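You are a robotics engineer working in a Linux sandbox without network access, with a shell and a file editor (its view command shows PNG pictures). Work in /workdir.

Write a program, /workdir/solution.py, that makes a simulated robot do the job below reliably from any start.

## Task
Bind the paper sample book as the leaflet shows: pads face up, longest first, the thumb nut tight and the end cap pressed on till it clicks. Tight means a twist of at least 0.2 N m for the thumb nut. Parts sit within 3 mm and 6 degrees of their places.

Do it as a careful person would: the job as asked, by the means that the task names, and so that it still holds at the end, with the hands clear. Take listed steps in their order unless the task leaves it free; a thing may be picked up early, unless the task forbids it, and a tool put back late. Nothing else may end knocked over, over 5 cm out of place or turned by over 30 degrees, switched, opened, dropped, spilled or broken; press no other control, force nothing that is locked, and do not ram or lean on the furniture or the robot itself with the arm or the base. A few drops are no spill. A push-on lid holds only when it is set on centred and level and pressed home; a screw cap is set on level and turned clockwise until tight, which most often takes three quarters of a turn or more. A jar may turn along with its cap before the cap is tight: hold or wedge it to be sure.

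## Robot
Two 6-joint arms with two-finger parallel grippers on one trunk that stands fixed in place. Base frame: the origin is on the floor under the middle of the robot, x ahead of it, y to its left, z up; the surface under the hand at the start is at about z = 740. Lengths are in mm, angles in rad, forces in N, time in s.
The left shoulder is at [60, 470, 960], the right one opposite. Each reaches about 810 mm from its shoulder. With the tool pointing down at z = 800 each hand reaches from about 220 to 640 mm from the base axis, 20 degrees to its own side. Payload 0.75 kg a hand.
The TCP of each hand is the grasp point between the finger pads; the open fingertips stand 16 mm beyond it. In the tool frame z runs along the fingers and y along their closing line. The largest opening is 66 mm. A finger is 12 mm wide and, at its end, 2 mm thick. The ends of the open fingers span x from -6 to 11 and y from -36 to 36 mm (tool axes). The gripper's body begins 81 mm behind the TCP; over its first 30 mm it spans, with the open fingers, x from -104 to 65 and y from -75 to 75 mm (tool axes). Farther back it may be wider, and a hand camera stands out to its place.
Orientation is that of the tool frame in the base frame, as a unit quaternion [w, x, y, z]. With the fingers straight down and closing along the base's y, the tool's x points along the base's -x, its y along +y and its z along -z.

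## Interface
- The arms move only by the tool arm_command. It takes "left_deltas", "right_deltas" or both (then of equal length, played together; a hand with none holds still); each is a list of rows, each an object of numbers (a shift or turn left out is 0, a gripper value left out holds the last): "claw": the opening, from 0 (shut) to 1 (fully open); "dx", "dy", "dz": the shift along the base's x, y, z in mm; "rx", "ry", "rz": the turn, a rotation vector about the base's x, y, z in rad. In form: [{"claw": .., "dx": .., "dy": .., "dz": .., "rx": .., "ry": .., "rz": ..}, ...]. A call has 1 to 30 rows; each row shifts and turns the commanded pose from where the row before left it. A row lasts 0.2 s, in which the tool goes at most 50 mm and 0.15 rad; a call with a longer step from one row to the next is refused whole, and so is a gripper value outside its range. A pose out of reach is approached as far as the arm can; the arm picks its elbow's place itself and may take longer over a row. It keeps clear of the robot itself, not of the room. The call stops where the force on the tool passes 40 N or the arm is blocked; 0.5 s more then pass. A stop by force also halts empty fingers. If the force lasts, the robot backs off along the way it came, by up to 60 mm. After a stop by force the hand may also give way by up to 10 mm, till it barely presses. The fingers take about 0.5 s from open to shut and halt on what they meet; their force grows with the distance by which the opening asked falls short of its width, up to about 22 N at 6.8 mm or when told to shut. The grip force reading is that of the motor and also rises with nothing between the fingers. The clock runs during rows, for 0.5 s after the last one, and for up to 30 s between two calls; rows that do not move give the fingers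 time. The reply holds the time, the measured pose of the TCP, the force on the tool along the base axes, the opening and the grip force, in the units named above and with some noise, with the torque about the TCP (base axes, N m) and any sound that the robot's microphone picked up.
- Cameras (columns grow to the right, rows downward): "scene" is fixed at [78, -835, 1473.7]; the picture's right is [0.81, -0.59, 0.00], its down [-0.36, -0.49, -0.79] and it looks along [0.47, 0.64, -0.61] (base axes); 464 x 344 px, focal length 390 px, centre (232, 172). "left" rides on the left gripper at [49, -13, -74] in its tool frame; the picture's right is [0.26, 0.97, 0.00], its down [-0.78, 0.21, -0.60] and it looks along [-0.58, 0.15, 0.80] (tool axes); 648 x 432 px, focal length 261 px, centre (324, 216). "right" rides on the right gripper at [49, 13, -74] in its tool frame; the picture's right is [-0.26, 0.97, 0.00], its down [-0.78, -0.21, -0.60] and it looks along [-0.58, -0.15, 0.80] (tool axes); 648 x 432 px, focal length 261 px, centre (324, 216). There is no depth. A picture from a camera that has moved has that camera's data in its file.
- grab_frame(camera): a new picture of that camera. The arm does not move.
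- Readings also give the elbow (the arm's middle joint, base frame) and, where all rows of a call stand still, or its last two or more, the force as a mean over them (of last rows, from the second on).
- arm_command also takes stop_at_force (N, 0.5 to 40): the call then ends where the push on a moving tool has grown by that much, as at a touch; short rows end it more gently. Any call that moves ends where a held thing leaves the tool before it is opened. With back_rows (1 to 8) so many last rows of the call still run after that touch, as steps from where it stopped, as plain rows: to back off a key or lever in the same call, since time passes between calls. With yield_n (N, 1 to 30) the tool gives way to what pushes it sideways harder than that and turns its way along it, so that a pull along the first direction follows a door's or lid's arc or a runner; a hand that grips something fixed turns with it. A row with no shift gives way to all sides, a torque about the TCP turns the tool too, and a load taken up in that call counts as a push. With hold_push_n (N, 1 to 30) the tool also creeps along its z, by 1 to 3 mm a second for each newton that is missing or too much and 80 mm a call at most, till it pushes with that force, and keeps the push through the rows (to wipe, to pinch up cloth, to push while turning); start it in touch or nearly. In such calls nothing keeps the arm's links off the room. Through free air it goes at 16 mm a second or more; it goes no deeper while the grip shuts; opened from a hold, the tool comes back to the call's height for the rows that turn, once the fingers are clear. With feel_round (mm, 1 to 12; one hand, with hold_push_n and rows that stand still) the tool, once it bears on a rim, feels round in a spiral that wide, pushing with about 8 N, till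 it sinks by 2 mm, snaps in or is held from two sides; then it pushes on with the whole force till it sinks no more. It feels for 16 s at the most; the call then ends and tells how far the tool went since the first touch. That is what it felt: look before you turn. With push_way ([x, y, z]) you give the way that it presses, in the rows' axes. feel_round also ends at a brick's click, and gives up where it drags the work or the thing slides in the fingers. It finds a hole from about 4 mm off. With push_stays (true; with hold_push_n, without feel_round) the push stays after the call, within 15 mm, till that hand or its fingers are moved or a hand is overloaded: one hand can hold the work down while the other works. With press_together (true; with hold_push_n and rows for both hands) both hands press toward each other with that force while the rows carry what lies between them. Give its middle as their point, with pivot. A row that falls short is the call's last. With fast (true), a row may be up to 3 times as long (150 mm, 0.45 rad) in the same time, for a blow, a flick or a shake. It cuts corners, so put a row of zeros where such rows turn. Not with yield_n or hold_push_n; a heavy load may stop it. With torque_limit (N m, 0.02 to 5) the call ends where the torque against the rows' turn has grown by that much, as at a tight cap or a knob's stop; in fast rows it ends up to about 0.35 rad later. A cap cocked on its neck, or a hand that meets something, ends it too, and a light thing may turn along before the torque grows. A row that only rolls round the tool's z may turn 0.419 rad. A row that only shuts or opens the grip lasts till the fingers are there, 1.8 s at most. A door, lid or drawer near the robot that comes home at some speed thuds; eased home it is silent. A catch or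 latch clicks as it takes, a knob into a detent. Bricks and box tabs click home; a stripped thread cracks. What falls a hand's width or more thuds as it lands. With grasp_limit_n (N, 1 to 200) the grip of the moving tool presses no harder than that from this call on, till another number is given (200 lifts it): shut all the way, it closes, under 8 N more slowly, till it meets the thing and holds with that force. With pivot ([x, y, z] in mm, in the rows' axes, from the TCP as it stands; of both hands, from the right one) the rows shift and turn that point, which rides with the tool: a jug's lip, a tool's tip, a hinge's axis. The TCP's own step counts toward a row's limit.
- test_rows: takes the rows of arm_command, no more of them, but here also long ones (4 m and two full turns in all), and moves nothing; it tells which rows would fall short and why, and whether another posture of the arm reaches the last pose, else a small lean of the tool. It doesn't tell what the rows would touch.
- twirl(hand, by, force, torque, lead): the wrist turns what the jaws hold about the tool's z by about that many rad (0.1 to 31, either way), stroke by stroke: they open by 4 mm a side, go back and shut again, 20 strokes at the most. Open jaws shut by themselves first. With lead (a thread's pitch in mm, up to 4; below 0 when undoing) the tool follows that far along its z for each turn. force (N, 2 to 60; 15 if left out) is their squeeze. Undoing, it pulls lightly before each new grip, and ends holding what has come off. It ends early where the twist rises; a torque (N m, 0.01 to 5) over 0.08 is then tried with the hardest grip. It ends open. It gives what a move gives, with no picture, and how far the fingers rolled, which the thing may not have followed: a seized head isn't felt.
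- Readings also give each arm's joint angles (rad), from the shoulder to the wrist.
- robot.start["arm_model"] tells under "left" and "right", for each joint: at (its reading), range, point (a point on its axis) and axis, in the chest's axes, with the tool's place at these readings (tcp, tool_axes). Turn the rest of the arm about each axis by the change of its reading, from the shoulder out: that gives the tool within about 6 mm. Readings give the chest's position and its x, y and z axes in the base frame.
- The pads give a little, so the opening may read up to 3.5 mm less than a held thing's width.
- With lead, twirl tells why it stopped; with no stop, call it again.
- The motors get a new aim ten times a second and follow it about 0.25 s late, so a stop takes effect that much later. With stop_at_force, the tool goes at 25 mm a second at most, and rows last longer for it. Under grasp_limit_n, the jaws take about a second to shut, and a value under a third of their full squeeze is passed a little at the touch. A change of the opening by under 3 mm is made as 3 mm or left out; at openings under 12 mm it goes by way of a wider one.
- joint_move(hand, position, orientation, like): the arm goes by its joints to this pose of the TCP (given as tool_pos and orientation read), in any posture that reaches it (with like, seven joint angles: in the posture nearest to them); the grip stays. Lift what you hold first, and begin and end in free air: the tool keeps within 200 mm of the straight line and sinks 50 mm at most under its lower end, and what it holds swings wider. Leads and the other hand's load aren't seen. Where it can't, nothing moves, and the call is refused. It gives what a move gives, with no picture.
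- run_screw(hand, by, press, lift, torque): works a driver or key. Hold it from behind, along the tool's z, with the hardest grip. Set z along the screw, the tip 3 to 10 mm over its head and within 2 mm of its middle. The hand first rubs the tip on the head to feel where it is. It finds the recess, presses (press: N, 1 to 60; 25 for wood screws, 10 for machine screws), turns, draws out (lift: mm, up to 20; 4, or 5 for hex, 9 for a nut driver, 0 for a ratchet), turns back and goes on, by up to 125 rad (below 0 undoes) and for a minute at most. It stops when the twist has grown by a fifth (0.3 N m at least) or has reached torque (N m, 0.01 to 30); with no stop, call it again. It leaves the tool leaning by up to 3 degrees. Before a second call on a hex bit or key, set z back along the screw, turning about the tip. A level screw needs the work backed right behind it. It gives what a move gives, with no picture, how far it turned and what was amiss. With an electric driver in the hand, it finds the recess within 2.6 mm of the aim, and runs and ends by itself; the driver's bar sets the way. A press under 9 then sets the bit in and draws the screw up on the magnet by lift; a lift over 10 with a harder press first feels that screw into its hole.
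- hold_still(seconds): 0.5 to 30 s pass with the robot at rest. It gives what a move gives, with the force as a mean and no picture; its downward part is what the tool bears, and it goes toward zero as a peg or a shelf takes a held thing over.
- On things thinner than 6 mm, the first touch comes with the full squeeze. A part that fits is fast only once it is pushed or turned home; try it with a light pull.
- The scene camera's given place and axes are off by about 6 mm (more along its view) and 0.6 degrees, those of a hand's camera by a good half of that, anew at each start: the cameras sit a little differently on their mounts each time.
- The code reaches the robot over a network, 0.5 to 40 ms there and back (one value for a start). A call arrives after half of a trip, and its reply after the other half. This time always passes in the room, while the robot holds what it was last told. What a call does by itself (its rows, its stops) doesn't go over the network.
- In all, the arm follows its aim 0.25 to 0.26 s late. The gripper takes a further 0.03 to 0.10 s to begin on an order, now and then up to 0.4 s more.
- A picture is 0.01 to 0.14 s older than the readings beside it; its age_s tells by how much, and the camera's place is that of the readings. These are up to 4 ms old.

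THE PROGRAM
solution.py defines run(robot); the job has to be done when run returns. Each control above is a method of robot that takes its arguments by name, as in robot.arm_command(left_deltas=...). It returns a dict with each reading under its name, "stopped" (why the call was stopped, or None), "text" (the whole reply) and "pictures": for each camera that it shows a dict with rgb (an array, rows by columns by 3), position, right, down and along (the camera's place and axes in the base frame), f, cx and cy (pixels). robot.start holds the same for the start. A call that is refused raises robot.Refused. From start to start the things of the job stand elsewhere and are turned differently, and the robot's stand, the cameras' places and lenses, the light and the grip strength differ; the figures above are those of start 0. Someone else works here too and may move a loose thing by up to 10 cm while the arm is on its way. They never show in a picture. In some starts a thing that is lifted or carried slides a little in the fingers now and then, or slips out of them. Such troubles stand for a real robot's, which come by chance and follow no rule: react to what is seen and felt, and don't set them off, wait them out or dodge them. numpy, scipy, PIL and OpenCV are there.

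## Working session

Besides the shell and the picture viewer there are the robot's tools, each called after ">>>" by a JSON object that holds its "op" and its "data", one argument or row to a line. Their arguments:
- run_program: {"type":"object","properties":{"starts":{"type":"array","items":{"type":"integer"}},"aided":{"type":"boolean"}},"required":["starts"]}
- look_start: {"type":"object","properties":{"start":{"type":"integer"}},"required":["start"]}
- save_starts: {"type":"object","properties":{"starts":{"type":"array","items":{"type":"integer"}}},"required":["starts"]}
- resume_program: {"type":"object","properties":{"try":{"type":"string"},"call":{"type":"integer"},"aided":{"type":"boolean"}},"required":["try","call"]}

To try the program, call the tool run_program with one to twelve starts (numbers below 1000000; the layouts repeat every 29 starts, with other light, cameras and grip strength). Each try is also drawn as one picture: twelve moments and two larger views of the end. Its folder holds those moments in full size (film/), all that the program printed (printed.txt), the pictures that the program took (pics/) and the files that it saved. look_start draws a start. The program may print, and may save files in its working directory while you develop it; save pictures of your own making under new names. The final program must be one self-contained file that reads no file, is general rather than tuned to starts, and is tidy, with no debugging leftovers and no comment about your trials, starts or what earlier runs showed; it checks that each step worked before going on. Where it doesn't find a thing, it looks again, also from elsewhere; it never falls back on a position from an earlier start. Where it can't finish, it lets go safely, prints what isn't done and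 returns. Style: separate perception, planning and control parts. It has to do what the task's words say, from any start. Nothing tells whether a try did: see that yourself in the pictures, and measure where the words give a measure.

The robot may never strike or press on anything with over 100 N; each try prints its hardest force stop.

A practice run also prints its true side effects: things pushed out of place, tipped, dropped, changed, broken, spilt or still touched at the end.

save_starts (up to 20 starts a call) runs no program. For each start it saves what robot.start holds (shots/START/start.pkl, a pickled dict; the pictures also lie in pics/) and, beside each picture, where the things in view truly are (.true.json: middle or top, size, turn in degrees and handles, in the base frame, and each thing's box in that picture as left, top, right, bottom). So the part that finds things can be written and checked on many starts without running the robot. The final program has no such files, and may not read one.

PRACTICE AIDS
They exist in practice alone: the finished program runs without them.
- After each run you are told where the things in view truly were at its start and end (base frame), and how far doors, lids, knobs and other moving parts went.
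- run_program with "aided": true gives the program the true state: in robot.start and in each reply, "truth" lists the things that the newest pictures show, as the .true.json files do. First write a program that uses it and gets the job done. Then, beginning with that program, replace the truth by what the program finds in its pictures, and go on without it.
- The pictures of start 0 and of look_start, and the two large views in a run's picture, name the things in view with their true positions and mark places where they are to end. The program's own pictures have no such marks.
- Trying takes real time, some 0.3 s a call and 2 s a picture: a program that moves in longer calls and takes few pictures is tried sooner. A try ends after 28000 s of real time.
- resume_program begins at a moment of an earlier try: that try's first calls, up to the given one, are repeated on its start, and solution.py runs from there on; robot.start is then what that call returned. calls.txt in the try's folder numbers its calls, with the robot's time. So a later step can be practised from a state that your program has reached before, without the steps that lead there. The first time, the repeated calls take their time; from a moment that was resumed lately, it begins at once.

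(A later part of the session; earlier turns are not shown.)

```bash
cd /workdir && ls && wc -l src/*.py dev/trace.py && cat mk.sh && cat src/p10_geometry.py src/p20_things.py
```

```text
__pycache__
dev
mk.sh
pics
runs
shots
solution.py
src
start0
v
  177 src/p10_geometry.py
  143 src/p20_things.py
  339 src/p30_perception.py
  109 src/p40_world.py
   83 src/p45_eyes.py
  315 src/p50_planning.py
  107 src/p60_control.py
  318 src/p70_task.py
   77 dev/trace.py
 1668 total
#!/bin/bash
cd /workdir; cat src/p*.py dev/trace.py $1 > solution.py; python3 -m py_compile solution.py; python3 -m pyflakes solution.py 2>/dev/null | head
"""Binds the paper sample book: pads, cover and clamp plate on the posts, then nut and end cap."""

import copy
from dataclasses import dataclass
from itertools import product

import cv2
import numpy as np
from scipy.spatial.transform import Rotation

# =============================================================================
# Geometry.  Lengths in mm, angles in rad, poses as 4 x 4 matrices.
# =============================================================================

UP = np.array([0.0, 0.0, 1.0])


def rotation(vector):
    return cv2.Rodrigues(np.array(vector, float))[0]


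def pose(turn=None, place=(0.0, 0.0, 0.0)):
    T = np.eye(4)
    if turn is not None:
        T[:3, :3] = turn
    T[:3, 3] = place
    return T


def shift(x=0.0, y=0.0, z=0.0):
    return pose(None, (x, y, z))


def spin(axis, angle):
    """Turn(s) about coordinate axis 0, 1 or 2; angle may be an array."""
    angle = np.asarray(angle, float)
    T = np.zeros(angle.shape + (4, 4))
    i, j = (axis + 1) % 3, (axis + 2) % 3
    T[..., axis, axis] = T[..., 3, 3] = 1.0
    T[..., i, i] = T[..., j, j] = np.cos(angle)
    T[..., j, i] = np.sin(angle)
    T[..., i, j] = -T[..., j, i]
    return T


def level(x, y, z, yaw):
    return shift(x, y, z) @ spin(2, yaw)


def from_axes(axes, place):
    """Pose from three axes that are only nearly orthonormal."""
    u, _, vt = np.linalg.svd(np.transpose(axes))
    return pose(u @ vt, place)


def inverse(T):
    out = np.zeros_like(T)
    R = np.swapaxes(T[..., :3, :3], -1, -2)
    out[..., :3, :3] = R
    out[..., :3, 3] = -(R @ T[..., :3, 3:])[..., 0]
    out[..., 3, 3] = 1.0
    return out


def carry(T, points):
    return points @ T[:3, :3].T + T[:3, 3]


def heading(T):
    return np.arctan2(T[..., 1, 0], T[..., 0, 0])


def slope(T):
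    """Angle between a pose's z axis and the vertical."""
    return float(np.arccos(np.clip(T[2, 2], -1.0, 1.0)))


def wrap(angle):
    return (angle + np.pi) % (2 * np.pi) - np.pi


def length(v):
    return np.linalg.norm(v, axis=-1)


def unit(v):
    return v / np.maximum(length(v), 1e-9)[..., None]


def difference(A, B):
    """Shift and rotation vector, in the base's axes, that take pose B to pose A."""
    turn = Rotation.from_matrix(A[:3, :3] @ B[:3, :3].T).as_rotvec()
    return np.r_[A[:3, 3] - B[:3, 3], turn]


def nudged(T, step):
    """Inverse of difference: pose T shifted and turned in the base's axes."""
    return pose(rotation(step[3:]) @ T[:3, :3], T[:3, 3] + step[:3])


def blend(A, B, share):
    return nudged(A, difference(B, A) * share)


class Chain:
    """Kinematics of one arm: waist, shoulder, elbow and a roll-pitch-roll wrist.

    Joint angles are those of the right arm; the left arm's readings are mirrored into them.
    """

    JOINTS = [0, 1, 3, 4, 5, 6]
    AXES = (2, 1, 1, 2, 1, 2)

    def __init__(self, model, chest):
        points = np.array(model["point"])[self.JOINTS] + chest[2] * UP
        mirror = np.sign(model["axis"][0][2])
        self.signs = np.array([mirror, 1, 1, mirror, 1, mirror])
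        self.limits = np.array(model["range"])[self.JOINTS]
        self.zero = np.zeros(6)
        self.base = shift(*points[1])
        upper = points[2] - points[1]
        self.upper = length(upper)
        self.fore = length(points[4] - points[2])
        self.hand = shift(z=length(model["tcp"] + chest[2] * UP - points[4]))
        at = self.angles(model["at"])
        self.crook = np.arctan2(upper[0] * np.cos(at[0]) + upper[1] * np.sin(at[0]), upper[2]) - at[1]

    def angles(self, reading):
        return np.array(reading)[self.JOINTS] * self.signs

    def reading(self, q):
        return np.insert(q * self.signs, 2, 0.0).tolist()

    def corrected(self, errors):
        """This arm with errors in its joints' zeros, its base, its links and its hand."""
        other = copy.copy(self)
        other.zero = errors[:6]
        other.base = nudged(self.base, errors[6:12])
        other.upper, other.fore = self.upper + errors[12], self.fore + errors[13]
        other.hand = self.hand @ nudged(np.eye(4), errors[14:20] + errors[20:26])
        return other

    def frames(self, q):
        """Frames of the six joints and of the tool."""
        links = [np.eye(4)] * 6
        links[2] = shift(self.upper * np.sin(self.crook), 0.0, self.upper * np.cos(self.crook))
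        links[3] = shift(z=self.fore)
        T, out = self.base, []
        for link, axis, angle in zip(links, self.AXES, q + self.zero):
            T = T @ link @ spin(axis, angle)
            out.append(T)
        return out + [T @ self.hand]

    def tool(self, q):
        return self.frames(q)[-1]

    def jacobian(self, q):
        frames = self.frames(q)
        axes = np.array([F[:3, k] for F, k in zip(frames, self.AXES)])
        levers = frames[-1][:3, 3] - np.array([F[:3, 3] for F in frames[:6]])
        return np.vstack([np.cross(axes, levers).T, axes.T])

    def solve(self, T):
        """Elbow-up joint angles for tool pose(s) T, and how much reach (mm) is left over."""
        T = inverse(self.base) @ T @ inverse(self.hand)
        wrist = T[..., :3, 3]
        a, b = self.upper, self.fore
        span = np.clip(length(wrist), 50.0, a + b - 0.01)
        bend = np.arccos((span * span - a * a - b * b) / (2 * a * b))
        lift = np.arctan2(b * np.sin(bend), a + b * np.cos(bend))
        waist = np.arctan2(wrist[..., 1], wrist[..., 0])
        shoulder = np.arctan2(length(wrist[..., :2]), wrist[..., 2]) - lift - self.crook
        elbow = bend + self.crook
        W = inverse(spin(2, waist) @ spin(1, shoulder + elbow)) @ T
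        q = np.stack([waist, shoulder, elbow, np.arctan2(W[..., 1, 2], W[..., 0, 2]),
                      np.arccos(np.clip(W[..., 2, 2], -1, 1)), np.arctan2(W[..., 2, 1], -W[..., 2, 0])], axis=-1)
        return wrap(q - self.zero), a + b - length(wrist)


# =============================================================================
# The things of the job, as the leaflet shows them.  A part's frame lies on its
# underside at its first hole, with x toward its far end.  The stand's frame
# lies on its base at the tall post, so a bound part is just raised from there.
# =============================================================================

TABLE = 740.0
REST = TABLE + 12.0
POST_PITCH = 28.0
BASE = 14.0
TALL_POST = 100.0
SHORT_POST = 73.0
WORK_AREA = np.array([[230.0, -760.0], [830.0, 540.0]])


@dataclass(frozen=True)
class Colour:
    """Log ratios red/green and green/blue and a range of brightness, all relative to the table's."""
    red: float
    yellow: float
    spread: float
    darkest: float = 0.15
    lightest: float = 4.0
    glint: "Colour" = None

    def likeness(self, rgb):
        rgb = rgb + 0.024
        off = np.hypot(np.log(rgb[..., 0] / rgb[..., 1]) - self.red, np.log(rgb[..., 1] / rgb[..., 2]) - self.yellow)
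        light = rgb.mean(axis=-1)
        like = 1.0 / (1.0 + (off / self.spread) ** 4 + (self.darkest / light) ** 8 + (light / self.lightest) ** 8)
        return np.maximum(like, self.glint.likeness(rgb)) if self.glint else like


BLACK = Colour(0.0, 0.0, 0.25, 0.0, 0.5)
BRASS = Colour(0.26, 1.05, 0.28, 0.1, glint=Colour(0.1, 0.6, 0.45, 1.05))
STEEL = Colour(0.0, 0.0, 0.2, 0.1)
WOOD = Colour(0.24, 0.3, 0.12, 0.12)
BARE = Colour(0.0, 0.0, 0.06, 0.42)


class Solid:
    """An upright prism on the x axis: a box, or a rod where no width is given."""

    def __init__(self, colour, back, front, bottom, top, width=None, bevel=0.0):
        self.colour, self.round, self.bevel = colour, width is None, bevel
        half = (front - back if self.round else width) / 2
        self.low, self.high = np.array([back, -half, bottom]), np.array([front, half, top])
        self.middle = (self.low + self.high) / 2
        if self.round:
            self.normals = circle(int(np.clip(3 * half, 16, 36)))
            self.rim = self.middle * [1, 1, 0] + half * self.normals
        else:
            corners = np.array([[back, -half, 0], [front, -half, 0], [front, half, 0], [back, half, 0]])
            sides = [np.linspace(a, b, int(length(b - a) / 3) + 4)[1:-1] for a, b in zip(corners, np.roll(corners, -1, 0))]
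            self.rim = np.vstack(sides)
            self.normals = np.repeat([[0.0, -1, 0], [1, 0, 0], [0, 1, 0], [-1, 0, 0]], [len(s) for s in sides], axis=0)

    def skin(self):
        """Points that stand for it as an obstacle: its top, and the axis of a tall one."""
        axis = np.linspace(self.middle * [1, 1, 0], self.middle * [1, 1, 0] + self.high[2] * UP, 12)
        if self.round:
            return np.vstack([self.rim[::2] + self.high[2] * UP, axis])
        xs, ys = (np.linspace(a, b, int((b - a) / 9) + 2) for a, b in zip(self.low[:2], self.high[:2]))
        return np.array(list(product(xs, ys, [self.high[2]])))

    def outside(self, points):
        """How far points lie outside this solid's box."""
        return np.maximum(self.low - points, points - self.high).max(axis=-1)

    def hides(self, eye, points):
        """Which points lie behind or in this solid's box, seen from the eye."""
        way = points - eye
        way = np.where(np.abs(way) < 1e-6, 1e-6, way)
        a, b = (self.low - eye) / way, (self.high - eye) / way
        enter, leave = np.minimum(a, b).max(axis=1), np.maximum(a, b).min(axis=1)
        return (enter < leave) & (enter < 1.0 - 1.0 / length(way)) & (leave > 0.0)


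def circle(count):
    angles = np.arange(count) * 2 * np.pi / count
    return np.c_[np.cos(angles), np.sin(angles), np.zeros(count)]


@dataclass(eq=False)
class Thing:
    name: str
    solids: list
    holes: tuple = ()
    bore: float = 3.45
    labelled: bool = False

    @property
    def body(self):
        return self.solids[0]

    @property
    def size(self):
        return self.body.high - self.body.low

    def twin(self, T, like):
        """Of the poses in which a round or symmetric thing looks as at T, the one nearest to another."""
        turn = heading(inverse(T) @ like)
        if not self.body.round:
            turn = np.pi * np.round(turn / np.pi)
        return T @ shift(self.body.middle[0]) @ spin(2, turn) @ shift(-self.body.middle[0])

    def face(self):
        """Points on the plain part of its top."""
        body = self.body
        if body.round:
            return 0.6 * body.rim + body.high[2] * UP
        xs = np.arange(body.low[0] + 4.0, body.high[0] - (14.0 if self.labelled else 3.0), 6.0)
        return np.array([[x, y * body.high[1], body.high[2]] for x in xs for y in (-0.8, -0.5, 0.5, 0.8)])


def slab(name, colour, long, width=48.0, thick=7.0, labelled=True):
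    return Thing(name, [Solid(colour, -14.0, long - 14.0, 0.0, thick, width)], (0.0, POST_PITCH), labelled=labelled)


STAND = Thing("stand", [Solid(BLACK, -24.9, 165.4, -BASE, 0.0, 69.7, bevel=0.5),
                        Solid(STEEL, -3.0, 3.0, 0.0, TALL_POST, bevel=0.1),
                        Solid(STEEL, POST_PITCH - 3.0, POST_PITCH + 3.0, 0.0, SHORT_POST, bevel=0.1)])
PLATE = slab("clamp plate", BRASS, 56.0, 26.0, 6.0, labelled=False)
SLABS = [slab("white pad", Colour(-0.01, -0.075, 0.04, 0.5), 168.0),
         slab("pink pad", Colour(0.28, -0.18, 0.13), 157.0),
         slab("yellow pad", Colour(0.01, 0.64, 0.17), 146.0),
         slab("blue pad", Colour(-0.24, -0.28, 0.15), 135.0),
         slab("green pad", Colour(-0.32, 0.32, 0.14), 124.0),
         slab("orange pad", Colour(0.40, 0.64, 0.17), 113.0),
         slab("purple pad", Colour(0.21, -0.44, 0.14), 102.0),
         slab("cream pad", Colour(0.05, 0.14, 0.07, 0.5), 91.0),
         slab("red pad", Colour(0.89, 0.04, 0.25, 0.1), 80.0),
         slab("cover board", BLACK, 70.0, thick=5.0),
         PLATE]
NUT = Thing("thumb nut", [Solid(BRASS, -13.0, 13.0, 0.0, 14.0)], (0.0,), bore=3.0)
CAP = Thing("end cap", [Solid(BLACK, -7.5, 7.5, 0.0, 16.0, bevel=3.0)])
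POST = Thing("post", [Solid(STEEL, -3.0, 3.0, 0.0, 14.0)])  # the piece by which the stand is dragged
PARTS = SLABS + [NUT, CAP]
THINGS = [STAND] + PARTS
SEATS = dict(zip(SLABS + [NUT], np.cumsum([0.0] + [part.size[2] for part in SLABS])))
SEATS[CAP] = TALL_POST - 10.0
```

```bash
cd /workdir && cat src/p30_perception.py
```

```text
# =============================================================================
# Perception: pictures of the hand cameras, and things fitted to their edges.
# =============================================================================

# Silhouette of a finger in the tool frame (y counts outward from the jaw's face):
# start, end, outward direction and number of samples of each straight piece.
FINGER_OUTLINE = [((7.65, 2.2, 15.8), (16.6, 21.0, -28.0), (1.0, 0.0, 0.0), 24),
                  ((6.5, 0.08, 15.5), (0.0, -0.07, 15.2), (0.0, -1.0, 0.2), 6),
                  ((-2.2, 0.08, 14.5), (-22.2, 5.65, -40.56), (-1.0, 0.0, 0.0), 24)]
FINGERTIP = np.array([2.5, 0.0, 15.5])
EDGE_NOISE = 0.7  # px, with room for errors that neighbouring samples share
OUTLINE, FOOT, CREASE, HOLE = range(4)
TRUST = np.array([1.0, 0.25, 0.5, 1.0])


@dataclass
class Edges:
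    """Samples of a thing's edges in its own frame."""
    points: np.ndarray
    tangents: np.ndarray
    outward: np.ndarray
    kinds: np.ndarray
    solids: np.ndarray

    @staticmethod
    def joined(pieces):
        def column(k, shape):
            return np.concatenate([np.broadcast_to(p[k], (len(p[0]),) + shape) for p in pieces])
        return Edges(column(0, (3,)), column(1, (3,)), column(2, (3,)), column(3, ()), column(4, ()))

    @property
    def outline(self):
        return (self.kinds <= FOOT) & (self.solids == 0)

    def only(self, which):
        return Edges(*(column[which] for column in vars(self).values()))


def edges_of(thing, eye, focal):
    """The edges that a thing shows to an eye, which is given in the thing's frame."""
    pieces = []
    for k, solid in enumerate(thing.solids):
        top, bottom = solid.rim + solid.high[2] * UP, solid.rim + solid.low[2] * UP
        normals, tangents = solid.normals, np.cross(UP, solid.normals)
        facing = ((eye - top) * normals).sum(axis=1)
        side_pixels = (solid.high[2] - solid.low[2]) * facing * focal / ((eye - top) ** 2).sum(axis=1)
        far, near = facing <= 0, (facing > 0) & (k == 0)
        wide = (side_pixels > 3.5) & (solid.bevel == 0.0)
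        top += solid.bevel * (unit(np.cross(tangents, eye - top)) - normals - UP)
        pieces += [(top[far], tangents[far], normals[far], OUTLINE, k),
                   (bottom[near], tangents[near], -UP, FOOT, k),
                   (top[wide], tangents[wide], normals[wide], CREASE, k)]
        if solid.round:
            heights = np.arange(solid.low[2] + 1.5, solid.high[2] - solid.bevel, 2.5)
            for sign in (1.0, -1.0):
                side = sign * unit(np.cross(UP, eye - solid.middle))
                flank = solid.middle * [1, 1, 0] + solid.high[1] * side + heights[:, None] * UP
                pieces.append((flank, UP, side, OUTLINE, k))
    ring = circle(16)
    for x in thing.holes:
        pieces.append((thing.bore * ring + [x, 0.0, thing.body.high[2]], np.cross(UP, ring), -ring, HOLE, 0))
    edges = Edges.joined(pieces)
    if thing.labelled:
        edges = edges.only((edges.points[:, 0] < thing.body.high[0] - 1.0) | (edges.kinds != CREASE))
    return edges


def finger_edges(opening):
    pieces = []
    for mirror in (np.array([1.0, 1.0, 1.0]), np.array([1.0, -1.0, 1.0])):
        for start, end, outward, count in FINGER_OUTLINE:
            points = np.linspace(start, end, count + 4)[2:-2] + [0.0, opening / 2, 0.0]
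            pieces.append((points * mirror, unit(np.subtract(end, start)) * mirror, outward * mirror, OUTLINE, 0))
    return Edges.joined(pieces)


class View:
    """What a hand camera at a given pose can see."""

    def __init__(self, shot, camera):
        self.camera = camera
        self.focal = shot["f"]
        self.centre = np.array([shot["cx"], shot["cy"]]) - 0.5
        self.clear = np.zeros(shot["rgb"].shape[:2], np.uint8)
        self.clear[4:-4, 4:-4] = 1

    @property
    def eye(self):
        return self.camera[:3, 3]

    def project(self, points):
        seen = carry(inverse(self.camera), points)
        return self.focal * seen[..., :2] / np.maximum(seen[..., 2:], 1.0) + self.centre

    def cast(self, pixels, z):
        """Where the pixels' rays meet the level z."""
        rays = np.c_[(pixels - self.centre) / self.focal, np.ones(len(pixels))] @ self.camera[:3, :3].T
        return self.eye + rays * ((z - self.eye[2]) / np.minimum(rays[:, 2:], -0.02))

    def mask_fingers(self, tool, opening):
        (tip, top, _, _), _, (corner, bottom, _, _) = FINGER_OUTLINE
        outline = np.array([np.add(top, 0.55 * np.subtract(top, tip)), tip, corner, bottom]) + [0.0, opening / 2, 0.0]
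        hidden = np.zeros_like(self.clear)
        for mirror in (1.0, -1.0):
            pixels = self.project(carry(tool, outline * [1.0, mirror, 1.0]))
            beyond = [pixels[-1] + [0, 500], pixels[0] + [0, 900]]
            cv2.fillPoly(hidden, [np.vstack([pixels, beyond]).round().astype(np.int32)], 1)
        self.clear &= 1 - cv2.dilate(hidden, np.ones((7, 7), np.uint8))

    def shows(self, points, others=()):
        """Which points are in the picture and not behind the fingers or other (thing, pose) pairs."""
        pixels = np.clip(self.project(points).round(), 0, np.array(self.clear.shape[::-1]) - 1).astype(int)
        shown = self.clear[pixels[:, 1], pixels[:, 0]] > 0
        for thing, T in others:
            own = inverse(T)
            for solid in thing.solids:
                shown &= ~solid.hides(carry(own, self.eye), carry(own, points))
        return shown

    def edges(self, thing, T, screens):
        """The edges of a thing at T that are in view, and their share of its outline."""
        edges = edges_of(thing, carry(inverse(T), self.eye), self.focal)
        shown = self.shows(carry(T, edges.points), screens(T))
        return edges.only(shown), shown[edges.outline].mean()

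    def normals(self, edges, T):
        """The edges' pixels, and the outward normals there."""
        at = self.project(carry(T, edges.points))
        across = unit(self.project(carry(T, edges.points + 0.2 * edges.tangents)) - at)[:, ::-1] * [1.0, -1.0]
        outward = self.project(carry(T, edges.points + 0.2 * edges.outward)) - at
        return at, across * np.sign((outward * across).sum(axis=1))[:, None]

    def sensitivity(self, points, normals, T):
        """How far edge points move along their normals in the picture as the pose T is nudged."""
        seen = carry(inverse(self.camera), points)
        depth = np.maximum(seen[:, 2:], 1.0)
        slopes = np.c_[normals, -(normals * seen[:, :2]).sum(axis=1, keepdims=True) / depth] * self.focal / depth
        slopes = slopes @ self.camera[:3, :3].T
        return np.c_[slopes, np.cross(points - T[:3, 3], slopes)]

    def doubt(self, thing, T, screens):
        """How poorly this view would place a level thing at T, in mm."""
        edges, share = self.edges(thing, T, screens)
        J = self.sensitivity(carry(T, edges.points), self.normals(edges, T)[1], T)
        weights = TRUST[edges.kinds] * np.where(edges.solids > 0, 0.3, 1.0) / EDGE_NOISE ** 2
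        prior = np.diag(np.array([10.0, 10.0, 3.0, 0.01, 0.01, 0.001 if thing.body.round else 0.1]) ** -2.0)
        spread = np.diag(np.linalg.inv(J.T @ (J * weights[:, None]) + prior))
        return np.sqrt(spread[:2].sum() + 0.1 * spread[2] + 30.0 ** 2 * spread[5]) + 0.5 * (1.0 - share) ** 2


class Picture(View):
    """A hand camera's picture, scaled so that the bare table reads 1 in each channel."""

    def __init__(self, shot, camera, white=None):
        super().__init__(shot, camera)
        self.image = cv2.GaussianBlur(shot["rgb"].astype(np.float32), (0, 0), 0.6)
        self.white = self.table_colour() if white is None else white
        self.image /= self.white

    def table_colour(self):
        pixels = np.argwhere(self.clear[::4, ::4])[:, ::-1] * 4
        spots = self.cast(pixels, TABLE)[:, :2]
        pixels = pixels[((spots > WORK_AREA[0] + 50) & (spots < WORK_AREA[1] - 130)).all(axis=1)]
        colours = self.image[pixels[:, 1], pixels[:, 0]]
        light = colours.mean(axis=1)
        return np.median(colours[light > 0.7 * np.percentile(light, 90)], axis=0)

    def colours(self, pixels):
        grid = pixels.reshape(len(pixels), -1, 2).astype(np.float32)
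        found = cv2.remap(self.image, grid, None, cv2.INTER_LINEAR, borderMode=cv2.BORDER_REPLICATE)
        return found.reshape(pixels.shape[:-1] + (3,))

    def trace(self, edges, colours, T, reach):
        """Looks across each edge for a change of colour: normals, places along them, and which were found."""
        at, across = self.normals(edges, T)
        steps = np.arange(-reach - 2.5, reach + 2.51, 0.5)
        line = at[:, None] + steps[:, None] * across[:, None]
        along = across[:, ::-1] * [1.0, -1.0] * np.where(edges.kinds == HOLE, 0.3, 1.0)[:, None]
        profile = sum(self.colours(line + k * along[:, None]) for k in (-1, 0, 1)) / 3
        like = np.zeros(profile.shape[:2])
        for k, colour in enumerate(colours):
            like[edges.solids == k] = colour.likeness(profile[edges.solids == k])
        change = length(profile[:, 2:] - profile[:, :-2])
        before, peak, after = change[:, 2:-4], change[:, 3:-3], change[:, 4:-2]
        inside, outside = like[:, :-8], like[:, 8:] * (edges.kinds <= FOOT)[:, None]
        steps = steps[4:-4]
        merit = (np.minimum(peak, 0.15) * ((peak >= before) & (peak > after)) * (0.05 + inside) * (1.0 - 0.7 * outside)
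                 * np.exp(-0.5 * (steps / reach) ** 2))
        best = np.arange(len(at)), merit.argmax(axis=1)
        bend = np.minimum((before - 2 * peak + after)[best], -1e-6)
        offsets = steps[best[1]] + np.clip(0.25 * (before - after)[best] / bend, -0.25, 0.25)
        return across, (at * across).sum(axis=1) + offsets, (merit[best] > 0.004) & (peak[best] > 0.02)

    def align(self, edges_at, colours, guess, spread, reaches):
        """Moves a pose, which the guess gives within the spread, till its edges lie on the picture's."""
        T, prior = guess, np.diag(1.0 / np.square(spread))
        for reach in reaches:
            edges = edges_at(T)
            if len(edges.points) < 8:
                return None
            normals, places, found = self.trace(edges, colours, T, reach)
            for scale in np.maximum(0.35, reach * np.array([0.4, 0.25, 0.15, 0.1])):
                points = carry(T, edges.points)
                misses = places - (self.project(points) * normals).sum(axis=1)
                J = self.sensitivity(points, normals, T)
                weights = found * TRUST[edges.kinds] / (1.0 + (misses / scale) ** 2) / max(EDGE_NOISE, 2 * scale) ** 2
                information = J.T @ (J * weights[:, None])
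                pull = J.T @ (weights * misses)
                step = np.linalg.solve(information + prior, pull - prior @ difference(T, guess))
                T = nudged(T, step)
        return Sighting(T, information, pull - information @ step, edges, found & (np.abs(misses) < 0.9))

    def fit(self, thing, guess, spread, screens):
        """Fits a thing near a guess of its pose; screens gives what may hide it at a pose."""
        slack = 1.5 * max(spread[:3]) + 0.4 * max(spread[3:]) * thing.size[0] * (not thing.body.round)
        reach = np.clip(slack * self.focal / length(guess[:3, 3] - self.eye), 3.0, 18.0)
        reaches = [r for r in (reach, reach / 2, reach / 4) if r >= 3.0] + [2.0, 2.0]
        colours = [solid.colour for solid in thing.solids]
        sighting = self.align(lambda T: self.edges(thing, T, screens)[0], colours, guess, spread, reaches)
        return sighting and self.judge(thing, sighting, screens)

    def judge(self, thing, sighting, screens):
        """Rates a fit by its outline, its colour, and its holes or posts."""
        body, edges, T = thing.body, sighting.edges, sighting.pose
        others = screens(T)
        face = carry(T, thing.face())
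        face = face[self.shows(face, others)]
        if edges.outline.sum() < 8 or len(face) < 3:
            return None
        fill = body.colour.likeness(self.colours(self.project(face))).mean()
        rim = edges.points[edges.outline]
        around = carry(T, rim + 5.0 * unit((rim - body.middle) / thing.size * [1, 1, 0.3]))
        sighting.spill = body.colour.likeness(self.colours(self.project(around))).mean()
        sighting.share = self.edges(thing, T, screens)[1]
        sighting.score = sighting.matched[edges.outline].mean() * min(1.0, fill / 0.8)
        posts = [edges.solids == k for k in range(1, len(thing.solids))]
        marks = [sighting.matched[post].mean() for post in posts if post.sum() >= 10]
        for x in thing.holes:
            spots = carry(T, np.vstack([1.5 * circle(4), 7.0 * circle(8)]) + [x, 0.0, body.high[2]])
            if self.shows(spots[:4], others).all():
                colours = np.log(self.colours(self.project(spots)) + 0.03)
                marks.append(min(1.0, np.median(length(colours[:4] - np.median(colours[4:], axis=0))) / 0.6))
        plain = not (thing.holes or posts)
        sighting.marks = (sighting.score * (1.0 - sighting.spill)) ** 3 if plain else min(marks, default=0.0)
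        return sighting

    def guesses(self, thing):
        """Rough poses for a thing, from the patches of its colour."""
        body = thing.body
        floor = TABLE if body.round or thing is STAND else (TABLE + REST) / 2
        mask = ((body.colour.likeness(cv2.blur(self.image, (3, 3))) > 0.5) & self.clear).astype(np.uint8)
        mask = cv2.morphologyEx(mask, cv2.MORPH_OPEN, np.ones((3, 3), np.uint8))
        for contour in cv2.findContours(mask, cv2.RETR_EXTERNAL, cv2.CHAIN_APPROX_NONE)[0]:
            spots = self.cast(contour[:, 0], floor + 0.7 * thing.size[2])[:, :2].astype(np.float32)
            centre, sides, angle = cv2.minAreaRect(spots)
            filled = cv2.contourArea(cv2.convexHull(spots)) / thing.size[:2].prod()
            if not (0.3 < filled < 2.5 and (WORK_AREA[0] < centre).all() and (centre < WORK_AREA[1]).all()):
                continue
            for quarter in range(1 if body.round else 4):
                slack = thing.size[:2] - (sides[::-1] if quarter % 2 else sides)
                if (slack < -10.0 - 0.25 * thing.size[:2] - body.round * thing.size[2]).any():
                    continue
                middle = level(*centre, floor - body.low[2], np.radians(angle) + quarter * np.pi / 2)
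                for dx, dy in product(*([0.0] if gap < 12.0 else [-gap / 2, gap / 2] for gap in slack)):
                    yield middle @ shift(dx - body.middle[0], dy)

    def search(self, thing, screens):
        """The best sure sighting of a thing anywhere in the picture, if there is one."""
        spread = [5.0, 5.0, 8.0] + [0.2 if thing is PLATE else 0.05] * 2 + [0.08]
        sure = []
        for guess in self.guesses(thing):
            if self.edges(thing, guess, screens)[1] > 0.3:
                sighting = self.fit(thing, guess, spread, screens)
                if sighting and sighting.sure and abs(sighting.pose[2, 3] - guess[2, 3]) < 45.0:
                    sure.append(sighting)
        return max(sure, key=lambda s: s.score * s.marks * (1.0 - s.spill), default=None)

    def rails(self):
        """Points on the wooden rests in the picture."""
        wood = cv2.erode(((WOOD.likeness(cv2.blur(self.image, (3, 3))) > 0.5) & self.clear).astype(np.uint8), None)
        spots = self.cast(np.argwhere(wood[::2, ::2])[:, ::-1] * 2, REST - 1.0)
        return np.unique(np.round(spots / 3.0) * 3.0, axis=0) * [1, 1, 0] + REST * UP

    def fit_fingers(self, tool, opening):
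        edges = finger_edges(opening)
        return self.align(lambda T: edges.only(self.shows(carry(T, edges.points))), [BLACK], tool,
                          [3.0] * 3 + [0.006] * 3, (45, 30, 15, 8, 4, 2, 2))


@dataclass
class Sighting:
    pose: np.ndarray
    information: np.ndarray  # what the edges alone tell about the pose
    pull: np.ndarray  # which way they would move it still
    edges: Edges
    matched: np.ndarray
    share: float = 0.0  # of its outline that is in view
    score: float = 0.0  # for its outline and its colour
    spill: float = 0.0  # how much of its colour there is outside it
    marks: float = 0.0  # for its holes or posts

    @property
    def fair(self):
        """Good enough for a thing that was expected there."""
        return self.score > 0.55 and self.share > 0.12

    @property
    def sure(self):
        return self.score * (1.0 - self.spill) > 0.55 and self.share > 0.4 and self.marks > 0.45


class Floor:
    """A map of where the table has been seen bare."""

    CELL = 4.0

    def __init__(self):
        xs, ys = (np.arange(a - 60.0, b, self.CELL) for a, b in WORK_AREA.T)
        self.cells = np.stack(np.broadcast_arrays(xs[:, None], ys[None], TABLE), axis=-1)
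        self.bare = np.zeros(self.cells.shape[:2], np.uint8)
        self.seen_from = np.full(self.bare.shape, 620.0)

    def note(self, picture):
        distance = length(self.cells - picture.eye)
        better = picture.shows(self.cells.reshape(-1, 3)).reshape(distance.shape) & (distance < self.seen_from)
        self.bare[better] = BARE.likeness(picture.colours(picture.project(self.cells)))[better] > 0.4
        self.seen_from[better] = distance[better]

    def index(self, points):
        cell = ((points[..., :2] - self.cells[0, 0, :2]) / self.CELL).round().astype(int)
        return tuple(np.clip(cell[..., k], 0, self.bare.shape[k] - 1) for k in (0, 1))

    def room(self, points, obstacles):
        """Distance from each point to the nearest place that is not bare or holds an obstacle."""
        free = cv2.medianBlur(self.bare, 3)
        free[self.index(obstacles)] = 0
        return self.CELL * cv2.distanceTransform(free, cv2.DIST_L2, 5)[self.index(points)]
```

```bash
cd /workdir && cat src/p40_world.py src/p45_eyes.py src/p60_control.py dev/trace.py
```

```text
class World:
    """Where the things are and how the arms truly stand: one Kalman filter, fed with sightings.

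    Each arm has the errors of Chain.corrected; the last six change as the arm moves about.
    """

    ARM_SPREAD = np.array([0.02, 0.03, 0.03, 0.05, 0.03, 0.07] + [4.0] * 3 + [0.012, 0.012, 0.0] + [2.0] * 2
                          + [0.4] * 3 + [0.002] * 3 + [0.45] * 3 + [0.003] * 3)
    UNKNOWN = np.array([60.0] * 3 + [0.6] * 3)
    MODEL_ERROR = np.array([0.1] * 3 + [0.0015] * 3)

    def __init__(self, chains):
        self.nominal = chains
        self.errors = {hand: np.zeros(26) for hand in chains}
        self.mounts = {}
        self.postures = {}
        self.poses = {}
        self.slots = {hand: np.arange(26) + 26 * k for k, hand in enumerate(chains)}
        self.slots.update({thing: np.arange(6) + 26 * len(chains) + 6 * k for k, thing in enumerate(THINGS)})
        self.P = np.diag(np.r_[np.tile(self.ARM_SPREAD, len(chains)), np.tile(self.UNKNOWN, len(THINGS))] ** 2)

    def chain(self, hand):
        return self.nominal[hand].corrected(self.errors[hand])

    def camera(self, hand):
        return self.chain(hand).tool(self.postures[hand]) @ self.mounts[hand]

    def moved(self, hand, q):
        """The arm looks from a new posture: what was learned about the last spot fades."""
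        keep = np.exp(-length(q - self.postures.get(hand, q)) / 0.8 - 0.03)
        self.postures[hand] = q
        local = self.slots[hand][20:]
        self.errors[hand][20:] *= keep
        self.P[local] *= keep
        self.P[:, local] *= keep
        self.P[local, local] += (1.0 - keep ** 2) * self.ARM_SPREAD[20:] ** 2

    def put(self, thing, T, spread):
        """Starts anew with a thing at about this pose."""
        slot = self.slots[thing]
        self.poses[thing] = T
        self.P[slot], self.P[:, slot] = 0.0, 0.0
        self.P[slot, slot] = np.square(spread)

    def loosen(self, thing, spread):
        slot = self.slots[thing]
        self.P[slot, slot] += np.square(spread)

    def forget(self, thing):
        self.poses.pop(thing, None)

    def dependence(self, hand, thing, T):
        """How the pose in which a thing appears to the camera depends on the filter's state."""
        q = self.postures[hand]
        held = inverse(self.chain(hand).tool(q)) @ T
        H = np.zeros((6, len(self.P)))
        H[:, self.slots[thing]] = np.eye(6)
        for column, step in zip(self.slots[hand], np.eye(26) * 1e-4):
            H[:, column] = -1e4 * difference(self.nominal[hand].corrected(self.errors[hand] + step).tool(q) @ held, T)
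        return H

    def spread(self, hand, thing):
        H = self.dependence(hand, thing, self.poses[thing])
        return np.sqrt(np.diag(H @ self.P @ H.T))

    def correct(self, H, surprise, R, gate=np.inf):
        """A Kalman step, unless the surprise is beyond the gate."""
        S = H @ self.P @ H.T + R
        if surprise @ np.linalg.solve(S, surprise) > gate:
            return False
        gain = np.linalg.solve(S, H @ self.P).T
        step = gain @ surprise
        self.P -= gain @ H @ self.P
        self.P = (self.P + self.P.T) / 2
        for hand in self.errors:
            self.errors[hand] += step[self.slots[hand]]
        for thing in self.poses:
            self.poses[thing] = nudged(self.poses[thing], step[self.slots[thing]])
        return True

    def observe(self, hand, thing, sighting):
        """Takes in a sighting; where it contradicts what was known, the thing has moved."""
        noise = np.linalg.inv(sighting.information + np.diag(self.UNKNOWN ** -2.0))
        R = noise + np.diag(self.MODEL_ERROR ** 2)
        H = self.dependence(hand, thing, sighting.pose)
        seen = sighting.pose
        if thing in self.poses and (thing.body.round or thing is PLATE):
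            self.poses[thing] = thing.twin(self.poses[thing], seen)
        if thing not in self.poses or not self.correct(
                H, difference(seen, self.poses[thing]) + noise @ sighting.pull, R, 45.0):
            self.put(thing, seen, self.UNKNOWN)
            self.correct(H, noise @ sighting.pull, R)
        for known in self.poses:
            self.settle(known)

    def settle(self, thing):
        """A thing that may well lie level on the table or on a rest does so."""
        slot, rows = self.slots[thing], np.eye(len(self.P))
        if self.P[slot[3], slot[3]] > 0.002 ** 2:
            tilt = np.cross(self.poses[thing][:3, 2], UP)
            tilt *= slope(self.poses[thing]) / max(length(tilt), 1e-9)
            if not self.correct(rows[slot[3:5]], tilt[:2], np.eye(2) * 0.001 ** 2, 16.0):
                return
        z, variance = self.poses[thing][2, 3], self.P[slot[2], slot[2]]
        if variance > 0.2 ** 2 and (variance < 2.5 ** 2 or thing is STAND):
            floor = TABLE + BASE if thing is STAND else REST if z > (TABLE + REST) / 2 else TABLE
            self.correct(rows[slot[2:3]], np.array([floor - z]), np.eye(1) * 0.15 ** 2, 12.0)


class Eyes:
    """Takes pictures and keeps the world up to date: loose things, held parts and bound ones."""

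    def __init__(self, robot, world, arms):
        self.robot, self.world, self.arms = robot, world, arms
        self.bound = {}  # part: its pose on the stand
        self.floor = Floor()
        self.shots, self.whites, self.read_mounts = {}, {}, {}
        for hand, arm in arms.items():
            shot = self.shots[hand] = robot.start["pictures"][hand]
            self.read_mounts[hand] = world.mounts[hand] = inverse(arm.nominal.tool(arm.q)) @ self.read_camera(shot)

    @staticmethod
    def read_camera(shot):
        return from_axes([shot["right"], shot["down"], shot["along"]], shot["position"])

    def places(self):
        """All known (thing, pose) pairs."""
        poses = dict(self.world.poses)
        if STAND in poses:
            poses.update({part: poses[STAND] @ T for part, T in self.bound.items()})
        poses.update({arm.held: arm.tool() @ arm.grip for arm in self.arms.values() if arm.held})
        return list(poses.items())

    def screens(self, thing, arm, tool=None):
        """Gives, for a pose of the thing, the things that may hide it from this arm's camera."""
        fixed = [(arm.held, (arm.tool() if tool is None else tool) @ arm.grip)] if arm.held not in (None, thing) else []
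        if thing is STAND:
            return lambda T: fixed + [(part, T @ seat) for part, seat in self.bound.items()]
        fixed += [(other, T) for other, T in self.places() if other is not thing and (other is STAND or other in self.bound)]
        return lambda T: fixed

    def view(self, arm):
        view = View(self.shots[arm.hand], arm.tool() @ self.world.mounts[arm.hand])
        view.mask_fingers(arm.tool(), arm.opening)
        return view

    def picture(self, arm):
        hand = arm.hand
        shot = self.robot.grab_frame(camera=hand)["pictures"][hand]
        arm.q = arm.angles_at(self.read_camera(shot) @ inverse(self.read_mounts[hand]), arm.q, 0.01)
        self.world.moved(hand, arm.q)
        picture = Picture(shot, self.world.camera(hand), self.whites.get(hand))
        if hand not in self.whites:
            fingers = picture.fit_fingers(arm.tool(), arm.opening)
            self.world.mounts[hand] = inverse(fingers.pose) @ picture.camera
            self.whites[hand] = picture.white
            picture.camera = self.world.camera(hand)
        picture.mask_fingers(arm.tool(), arm.opening)
        return picture

    def locate(self, arm, picture, thing, strict=False):
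        """Looks for a loose thing, first where it was and then in the whole picture."""
        world, screens, sighting = self.world, self.screens(thing, arm), None
        if thing in world.poses and picture.edges(thing, world.poses[thing], screens)[1] > 0.1:
            spread = world.spread(arm.hand, thing) + np.array([1.5] * 3 + [0.01] * 3)
            sighting = picture.fit(thing, world.poses[thing], np.minimum(spread, [12.0] * 3 + [0.15] * 3), screens)
        if not (sighting and (sighting.sure or sighting.score > 0.85)):
            sighting = picture.search(thing, screens) or sighting
        if not (sighting and (sighting.sure if strict else sighting.fair)):
            return False
        world.observe(arm.hand, thing, sighting)
        picture.camera = world.camera(arm.hand)
        return True

    def measure_grip(self, arm, picture):
        """Finds how the held part sits in the fingers."""
        part, tool = arm.held, arm.tool()
        turning = 0.02 if part.body.round else 0.06
        sightings = []
        for pitch in (0.0, 0.2, -0.2, 0.45):
            pivot = tool @ shift(*FINGERTIP)
            guess = pivot @ spin(1, pitch) @ inverse(pivot) @ tool @ arm.grip
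            sighting = picture.fit(part, guess, [2.5] * 3 + [turning] * 3, self.screens(part, arm))
            if sighting and sighting.fair:
                sightings.append(sighting)
                if sighting.score > 0.8:
                    break
        if sightings:
            arm.grip = inverse(tool) @ max(sightings, key=lambda s: s.score).pose
        return bool(sightings)


# =============================================================================
# Control: one soft arm, moved to true poses with its joints' friction made up for.
# =============================================================================

ROW_TIME = 0.2
# Per joint: how far the command lies beyond the joint at rest, and the half width of its friction band.
FRICTION = np.array([[0.0, 2.5], [-16.0, 17.0], [-4.0, 5.0], [0.0, 3.5], [-2.0, 4.5], [0.0, 3.5]]) * 1e-3


class Arm:
    def __init__(self, robot, hand, world):
        self.robot, self.hand, self.world = robot, hand, world
        self.nominal = world.nominal[hand]
        self.held, self.grip = None, None  # the part in the fingers and its pose in the tool frame
        self.lag = FRICTION.copy()
        self.lag_doubt = np.array([np.diag(d) ** 2 for d in ([2, 1], [6, 4], [4, 2], [3, 1.5], [3, 1.5], [3, 1.5])]) * 1e-6
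        self.read(robot.start)
        self.command, self.synced = self.nominal.tool(self.q), False

    def read(self, reply):
        w, x, y, z = reply[self.hand + "_orientation"]
        read = pose(Rotation.from_quat([x, y, z, w]).as_matrix(), reply[self.hand + "_tool_pos"])
        self.q = self.angles_at(read, self.nominal.angles(reply[self.hand + "_joint angles"]), 0.0006)
        self.opening = reply[self.hand + "_grip_width"]
        self.reply = reply

    def angles_at(self, read, q, doubt):
        """Joint angles that best agree with both a read tool pose and rougher angles."""
        weights = np.repeat([1 / 0.15, 1 / 0.0007], 3)
        A = np.vstack([self.nominal.jacobian(q) * weights[:, None], np.eye(6) / doubt])
        b = np.r_[difference(read, self.nominal.tool(q)) * weights, np.zeros(6)]
        return q + np.linalg.lstsq(A, b, rcond=None)[0]

    @property
    def chain(self):
        return self.world.chain(self.hand)

    def tool(self):
        return self.chain.tool(self.q)

    def aim(self, q, way):
        return q + self.lag[:, 0] + way * self.lag[:, 1]

    def learn(self, before, aim, way):
        """Updates the friction model from where a free move has ended."""
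        far = np.abs(self.q - before)[:5].sum()
        for j, doubt in enumerate(self.lag_doubt):
            doubt += np.diag([0.0004 + 0.008 * far, 0.0001 + 0.003 * far * (j in (1, 2))]) ** 2
            if way[j]:
                h = np.array([1.0, way[j]])
                variance = h @ doubt @ h + 0.0012 ** 2
                surprise = np.clip(aim[j] - self.q[j] - h @ self.lag[j], -3.0 * variance ** 0.5, 3.0 * variance ** 0.5)
                gain = doubt @ h / variance
                self.lag[j] += gain * surprise
                doubt -= np.outer(gain, h @ doubt)
        self.lag[:, 1] = np.clip(self.lag[:, 1], 0.4 * FRICTION[:, 1], 2.0 * FRICTION[:, 1])

    def swing(self, q, splits=2):
        """Goes by the joints to a posture; this also sets the commanded pose anew."""
        way = np.where(np.abs(q - self.q) > 0.02, np.sign(q - self.q), 0.0)
        aim = np.clip(self.aim(q, way), *self.nominal.limits.T)
        command = self.nominal.tool(aim)
        x, y, z, w = Rotation.from_matrix(command[:3, :3]).as_quat().tolist()
        try:
            self.read(self.robot.joint_move(hand=self.hand, position=command[:3, 3].tolist(), orientation=[w, x, y, z],
                                            like=self.nominal.reading(aim)))
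        except self.robot.Refused:
            if not splits:
                raise
            return self.swing((self.q + q) / 2, splits - 1) and self.swing(q, splits - 1)
        self.synced = not self.reply["stopped"]
        self.command = command if self.synced else self.nominal.tool(self.q)
        self.lag_doubt += np.diag([0.002, 0.001]) ** 2
        return self.synced

    def move(self, goal, speed=80.0, free=True, **options):
        """Moves the tool along a straight line; free tells that it should touch nothing."""
        chain, start, before = self.chain, self.tool(), self.q
        gap = difference(goal, start)
        count = int(max(length(gap[:3]), 200.0 * length(gap[3:])) / (speed * ROW_TIME)) + 1
        path = [before] + [chain.solve(blend(start, goal, (k + 1) / count))[0] for k in range(count)]
        ways = np.where(np.abs(np.diff(path, axis=0)) > 3e-4 / count, np.sign(np.diff(path, axis=0)), 0.0)
        aims = [self.aim(before, 0.8 * ways[0])] + [self.aim(q, way) for q, way in zip(path[1:], ways)]
        rows = []
        for aim in aims:
            command = self.nominal.tool(aim)
            step = difference(command, self.command)
            parts = int(max(length(step[:3]) / 49.0, length(step[3:]) / 0.148)) + 1
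            rows += [dict(zip(("dx", "dy", "dz", "rx", "ry", "rz"), (step / parts).tolist()))] * parts
            self.command = command
        if self.send(rows + [{"dz": 0.0}], **options) and free and self.synced:
            self.learn(before, aims[-1], ways[-1])
        return difference(self.tool(), goal)

    def send(self, rows, **options):
        """Plays rows; tells whether all of them ran."""
        for first in range(0, len(rows), 30):
            self.read(self.robot.arm_command(**{self.hand + "_deltas": rows[first:first + 30]}, **options))
            if self.reply["stopped"]:
                self.command, self.synced = self.nominal.tool(self.q), False
                return False
        return True

    def set_opening(self, opening):
        self.send([{"claw": float(np.clip(opening / FULL_OPENING, 0.0, 1.0))}])


# ---- development only ----
import pickle as _pickle, time as _time, functools as _ft, traceback as _tb
np.set_printoptions(precision=2,suppress=True,linewidth=200)
class Recorder:
    def __init__(s,robot):
        s._r=robot; s.start=robot.start; s.Refused=robot.Refused; s.log=[('start',{},robot.start,0.)]; s.t=0; s.notes=[]; s.moves=[]
    def __getattr__(s,name):
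        f=getattr(s._r,name)
        def call(**kw):
            try: r=f(**kw)
            except s.Refused as e:
                s.log.append((name,kw,'refused: '+str(e),0)); note('REFUSED',name,str(e)[:150]); raise
            s.log.append((name,kw,r,_time.process_time())); s.t=r.get('time_s',s.t)
            ex=[l for l in r.get('text','').split('\n') if l and not l.startswith(('left','right','chest','time','stops so','truth'))]
            if ex and name!='grab_frame': note('!',name,*ex)
            return r
        return call
_R=None;_depth=[0]
def note(*a):
    _R.notes.append(f"{_R.t:6.1f} #{len(_R.log)-1:<4d}"+' '*_depth[0]+' '.join(_f(x) for x in a))
def _f(x):
    if isinstance(x,Thing): return x.name.split()[0]
    if isinstance(x,Arm): return x.hand[0].upper()
    if isinstance(x,Route): return f"route[{x.hand} c{x.cost:.1f} {_g(x.grasp)} {'' if x.spot is None else _f(x.spot)}]"
    if isinstance(x,Sighting): return f"sh{x.share:.2f} sc{x.score:.2f} sp{x.spill:.2f} mk{x.marks:.2f}"
    if isinstance(x,Picture): return 'pic'
    if isinstance(x,np.ndarray) and x.shape==(4,4): return f"({x[0,3]:.1f},{x[1,3]:.1f},{x[2,3]:.1f} y{np.degrees(heading(x)):.1f} s{np.degrees(min(slope(x),np.pi-slope(x))):.1f})"
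    if isinstance(x,float): return f"{x:.2f}"
    if isinstance(x,(list,tuple)): return '['+' '.join(_f(y) for y in x[:5])+']'
    return str(x)
def _g(g):
    d=-g.tool[:3,2];return f"x{g.tool[0,3]:.0f} lean{np.degrees(np.arcsin(g.tool[2,0])):.0f} turn{np.degrees(np.arctan2(-g.tool[0,1],g.tool[1,1])):.0f} w{g.width:.0f}"
def _wrap(cls,name,after=None,enter=True):
    f=getattr(cls,name,None)
    if f is None: return
    def g(self,*a,**k):
        if enter: note('>',name,*a)
        _depth[0]+=1
        try: r=f(self,*a,**k)
        finally: _depth[0]-=1
        x=after(self,r,*a,**k) if after else [r]
        if x is not None and (after or r is not None): note('<',name,*x)
        return r
    setattr(cls,name,g)
_D=np.array([1,1,1,57.3,57.3,57.3])
for _n in 'bind sweep inspect drag_stand pull pick lose put_down aim thread check_seat screw_on press_on set_aside turn_over reseat restore_stand final_check tighten'.split(): _wrap(Binder,_n)
_wrap(Binder,'line_up',lambda s,r,arm,*a,**k:[difference(s.offset(arm),np.eye(4))*_D],False)
_wrap(Binder,'sink',lambda s,r,arm,h,*a,**k:[h,r,difference(s.offset(arm),np.eye(4))*_D if arm.held else ''],False)
_wrap(World,'observe',lambda s,r,hand,th,g:[hand[0],th,g,s.poses[th]],False)
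_wrap(Arm,'set_opening',lambda s,r,o:[s,float(o),s.opening] if o==0 else None,False)
_wrap(Arm,'move',lambda s,r,goal,*a,**k:[s,goal,r*_D,s.reply[s.hand+'_force']],False)
_mg=Eyes.measure_grip
def _mg2(s,arm,pic,*a,**k):
    g0=arm.grip;r=_mg(s,arm,pic,*a,**k);note('grip',r,difference(inverse(g0)@arm.grip,np.eye(4))*_D,'tip',carry(inverse(arm.grip),FINGERTIP));return r
Eyes.measure_grip=_mg2
_ln=Arm.learn
def _ln2(s,before,aim,way):
    _R.moves.append((s.hand,len(_R.log)-1,before,aim,way,s.q,s.lag.copy()));_ln(s,before,aim,way)
Arm.learn=_ln2
_ft0=Picture.fit
def _ft2(s,thing,guess,spread,screens):
    r=_ft0(s,thing,guess,spread,screens)
    if _VERBOSE and r: note('  fit',thing,r,r.pose)
    return r
_VERBOSE=False
Picture.fit=_ft2
_run=run
def run(robot):
    global _R
    _R=Recorder(robot)
    try: _run(_R)
    except Exception: note(_tb.format_exc());print(_tb.format_exc()[-600:])
    finally:
        open('notes.txt','w').write('\n'.join(_R.notes)+'\n')
        _pickle.dump(_R.log,open('log.pkl','wb'));_pickle.dump(_R.moves,open('moves.pkl','wb'));print('cpu',round(_time.process_time()))
```

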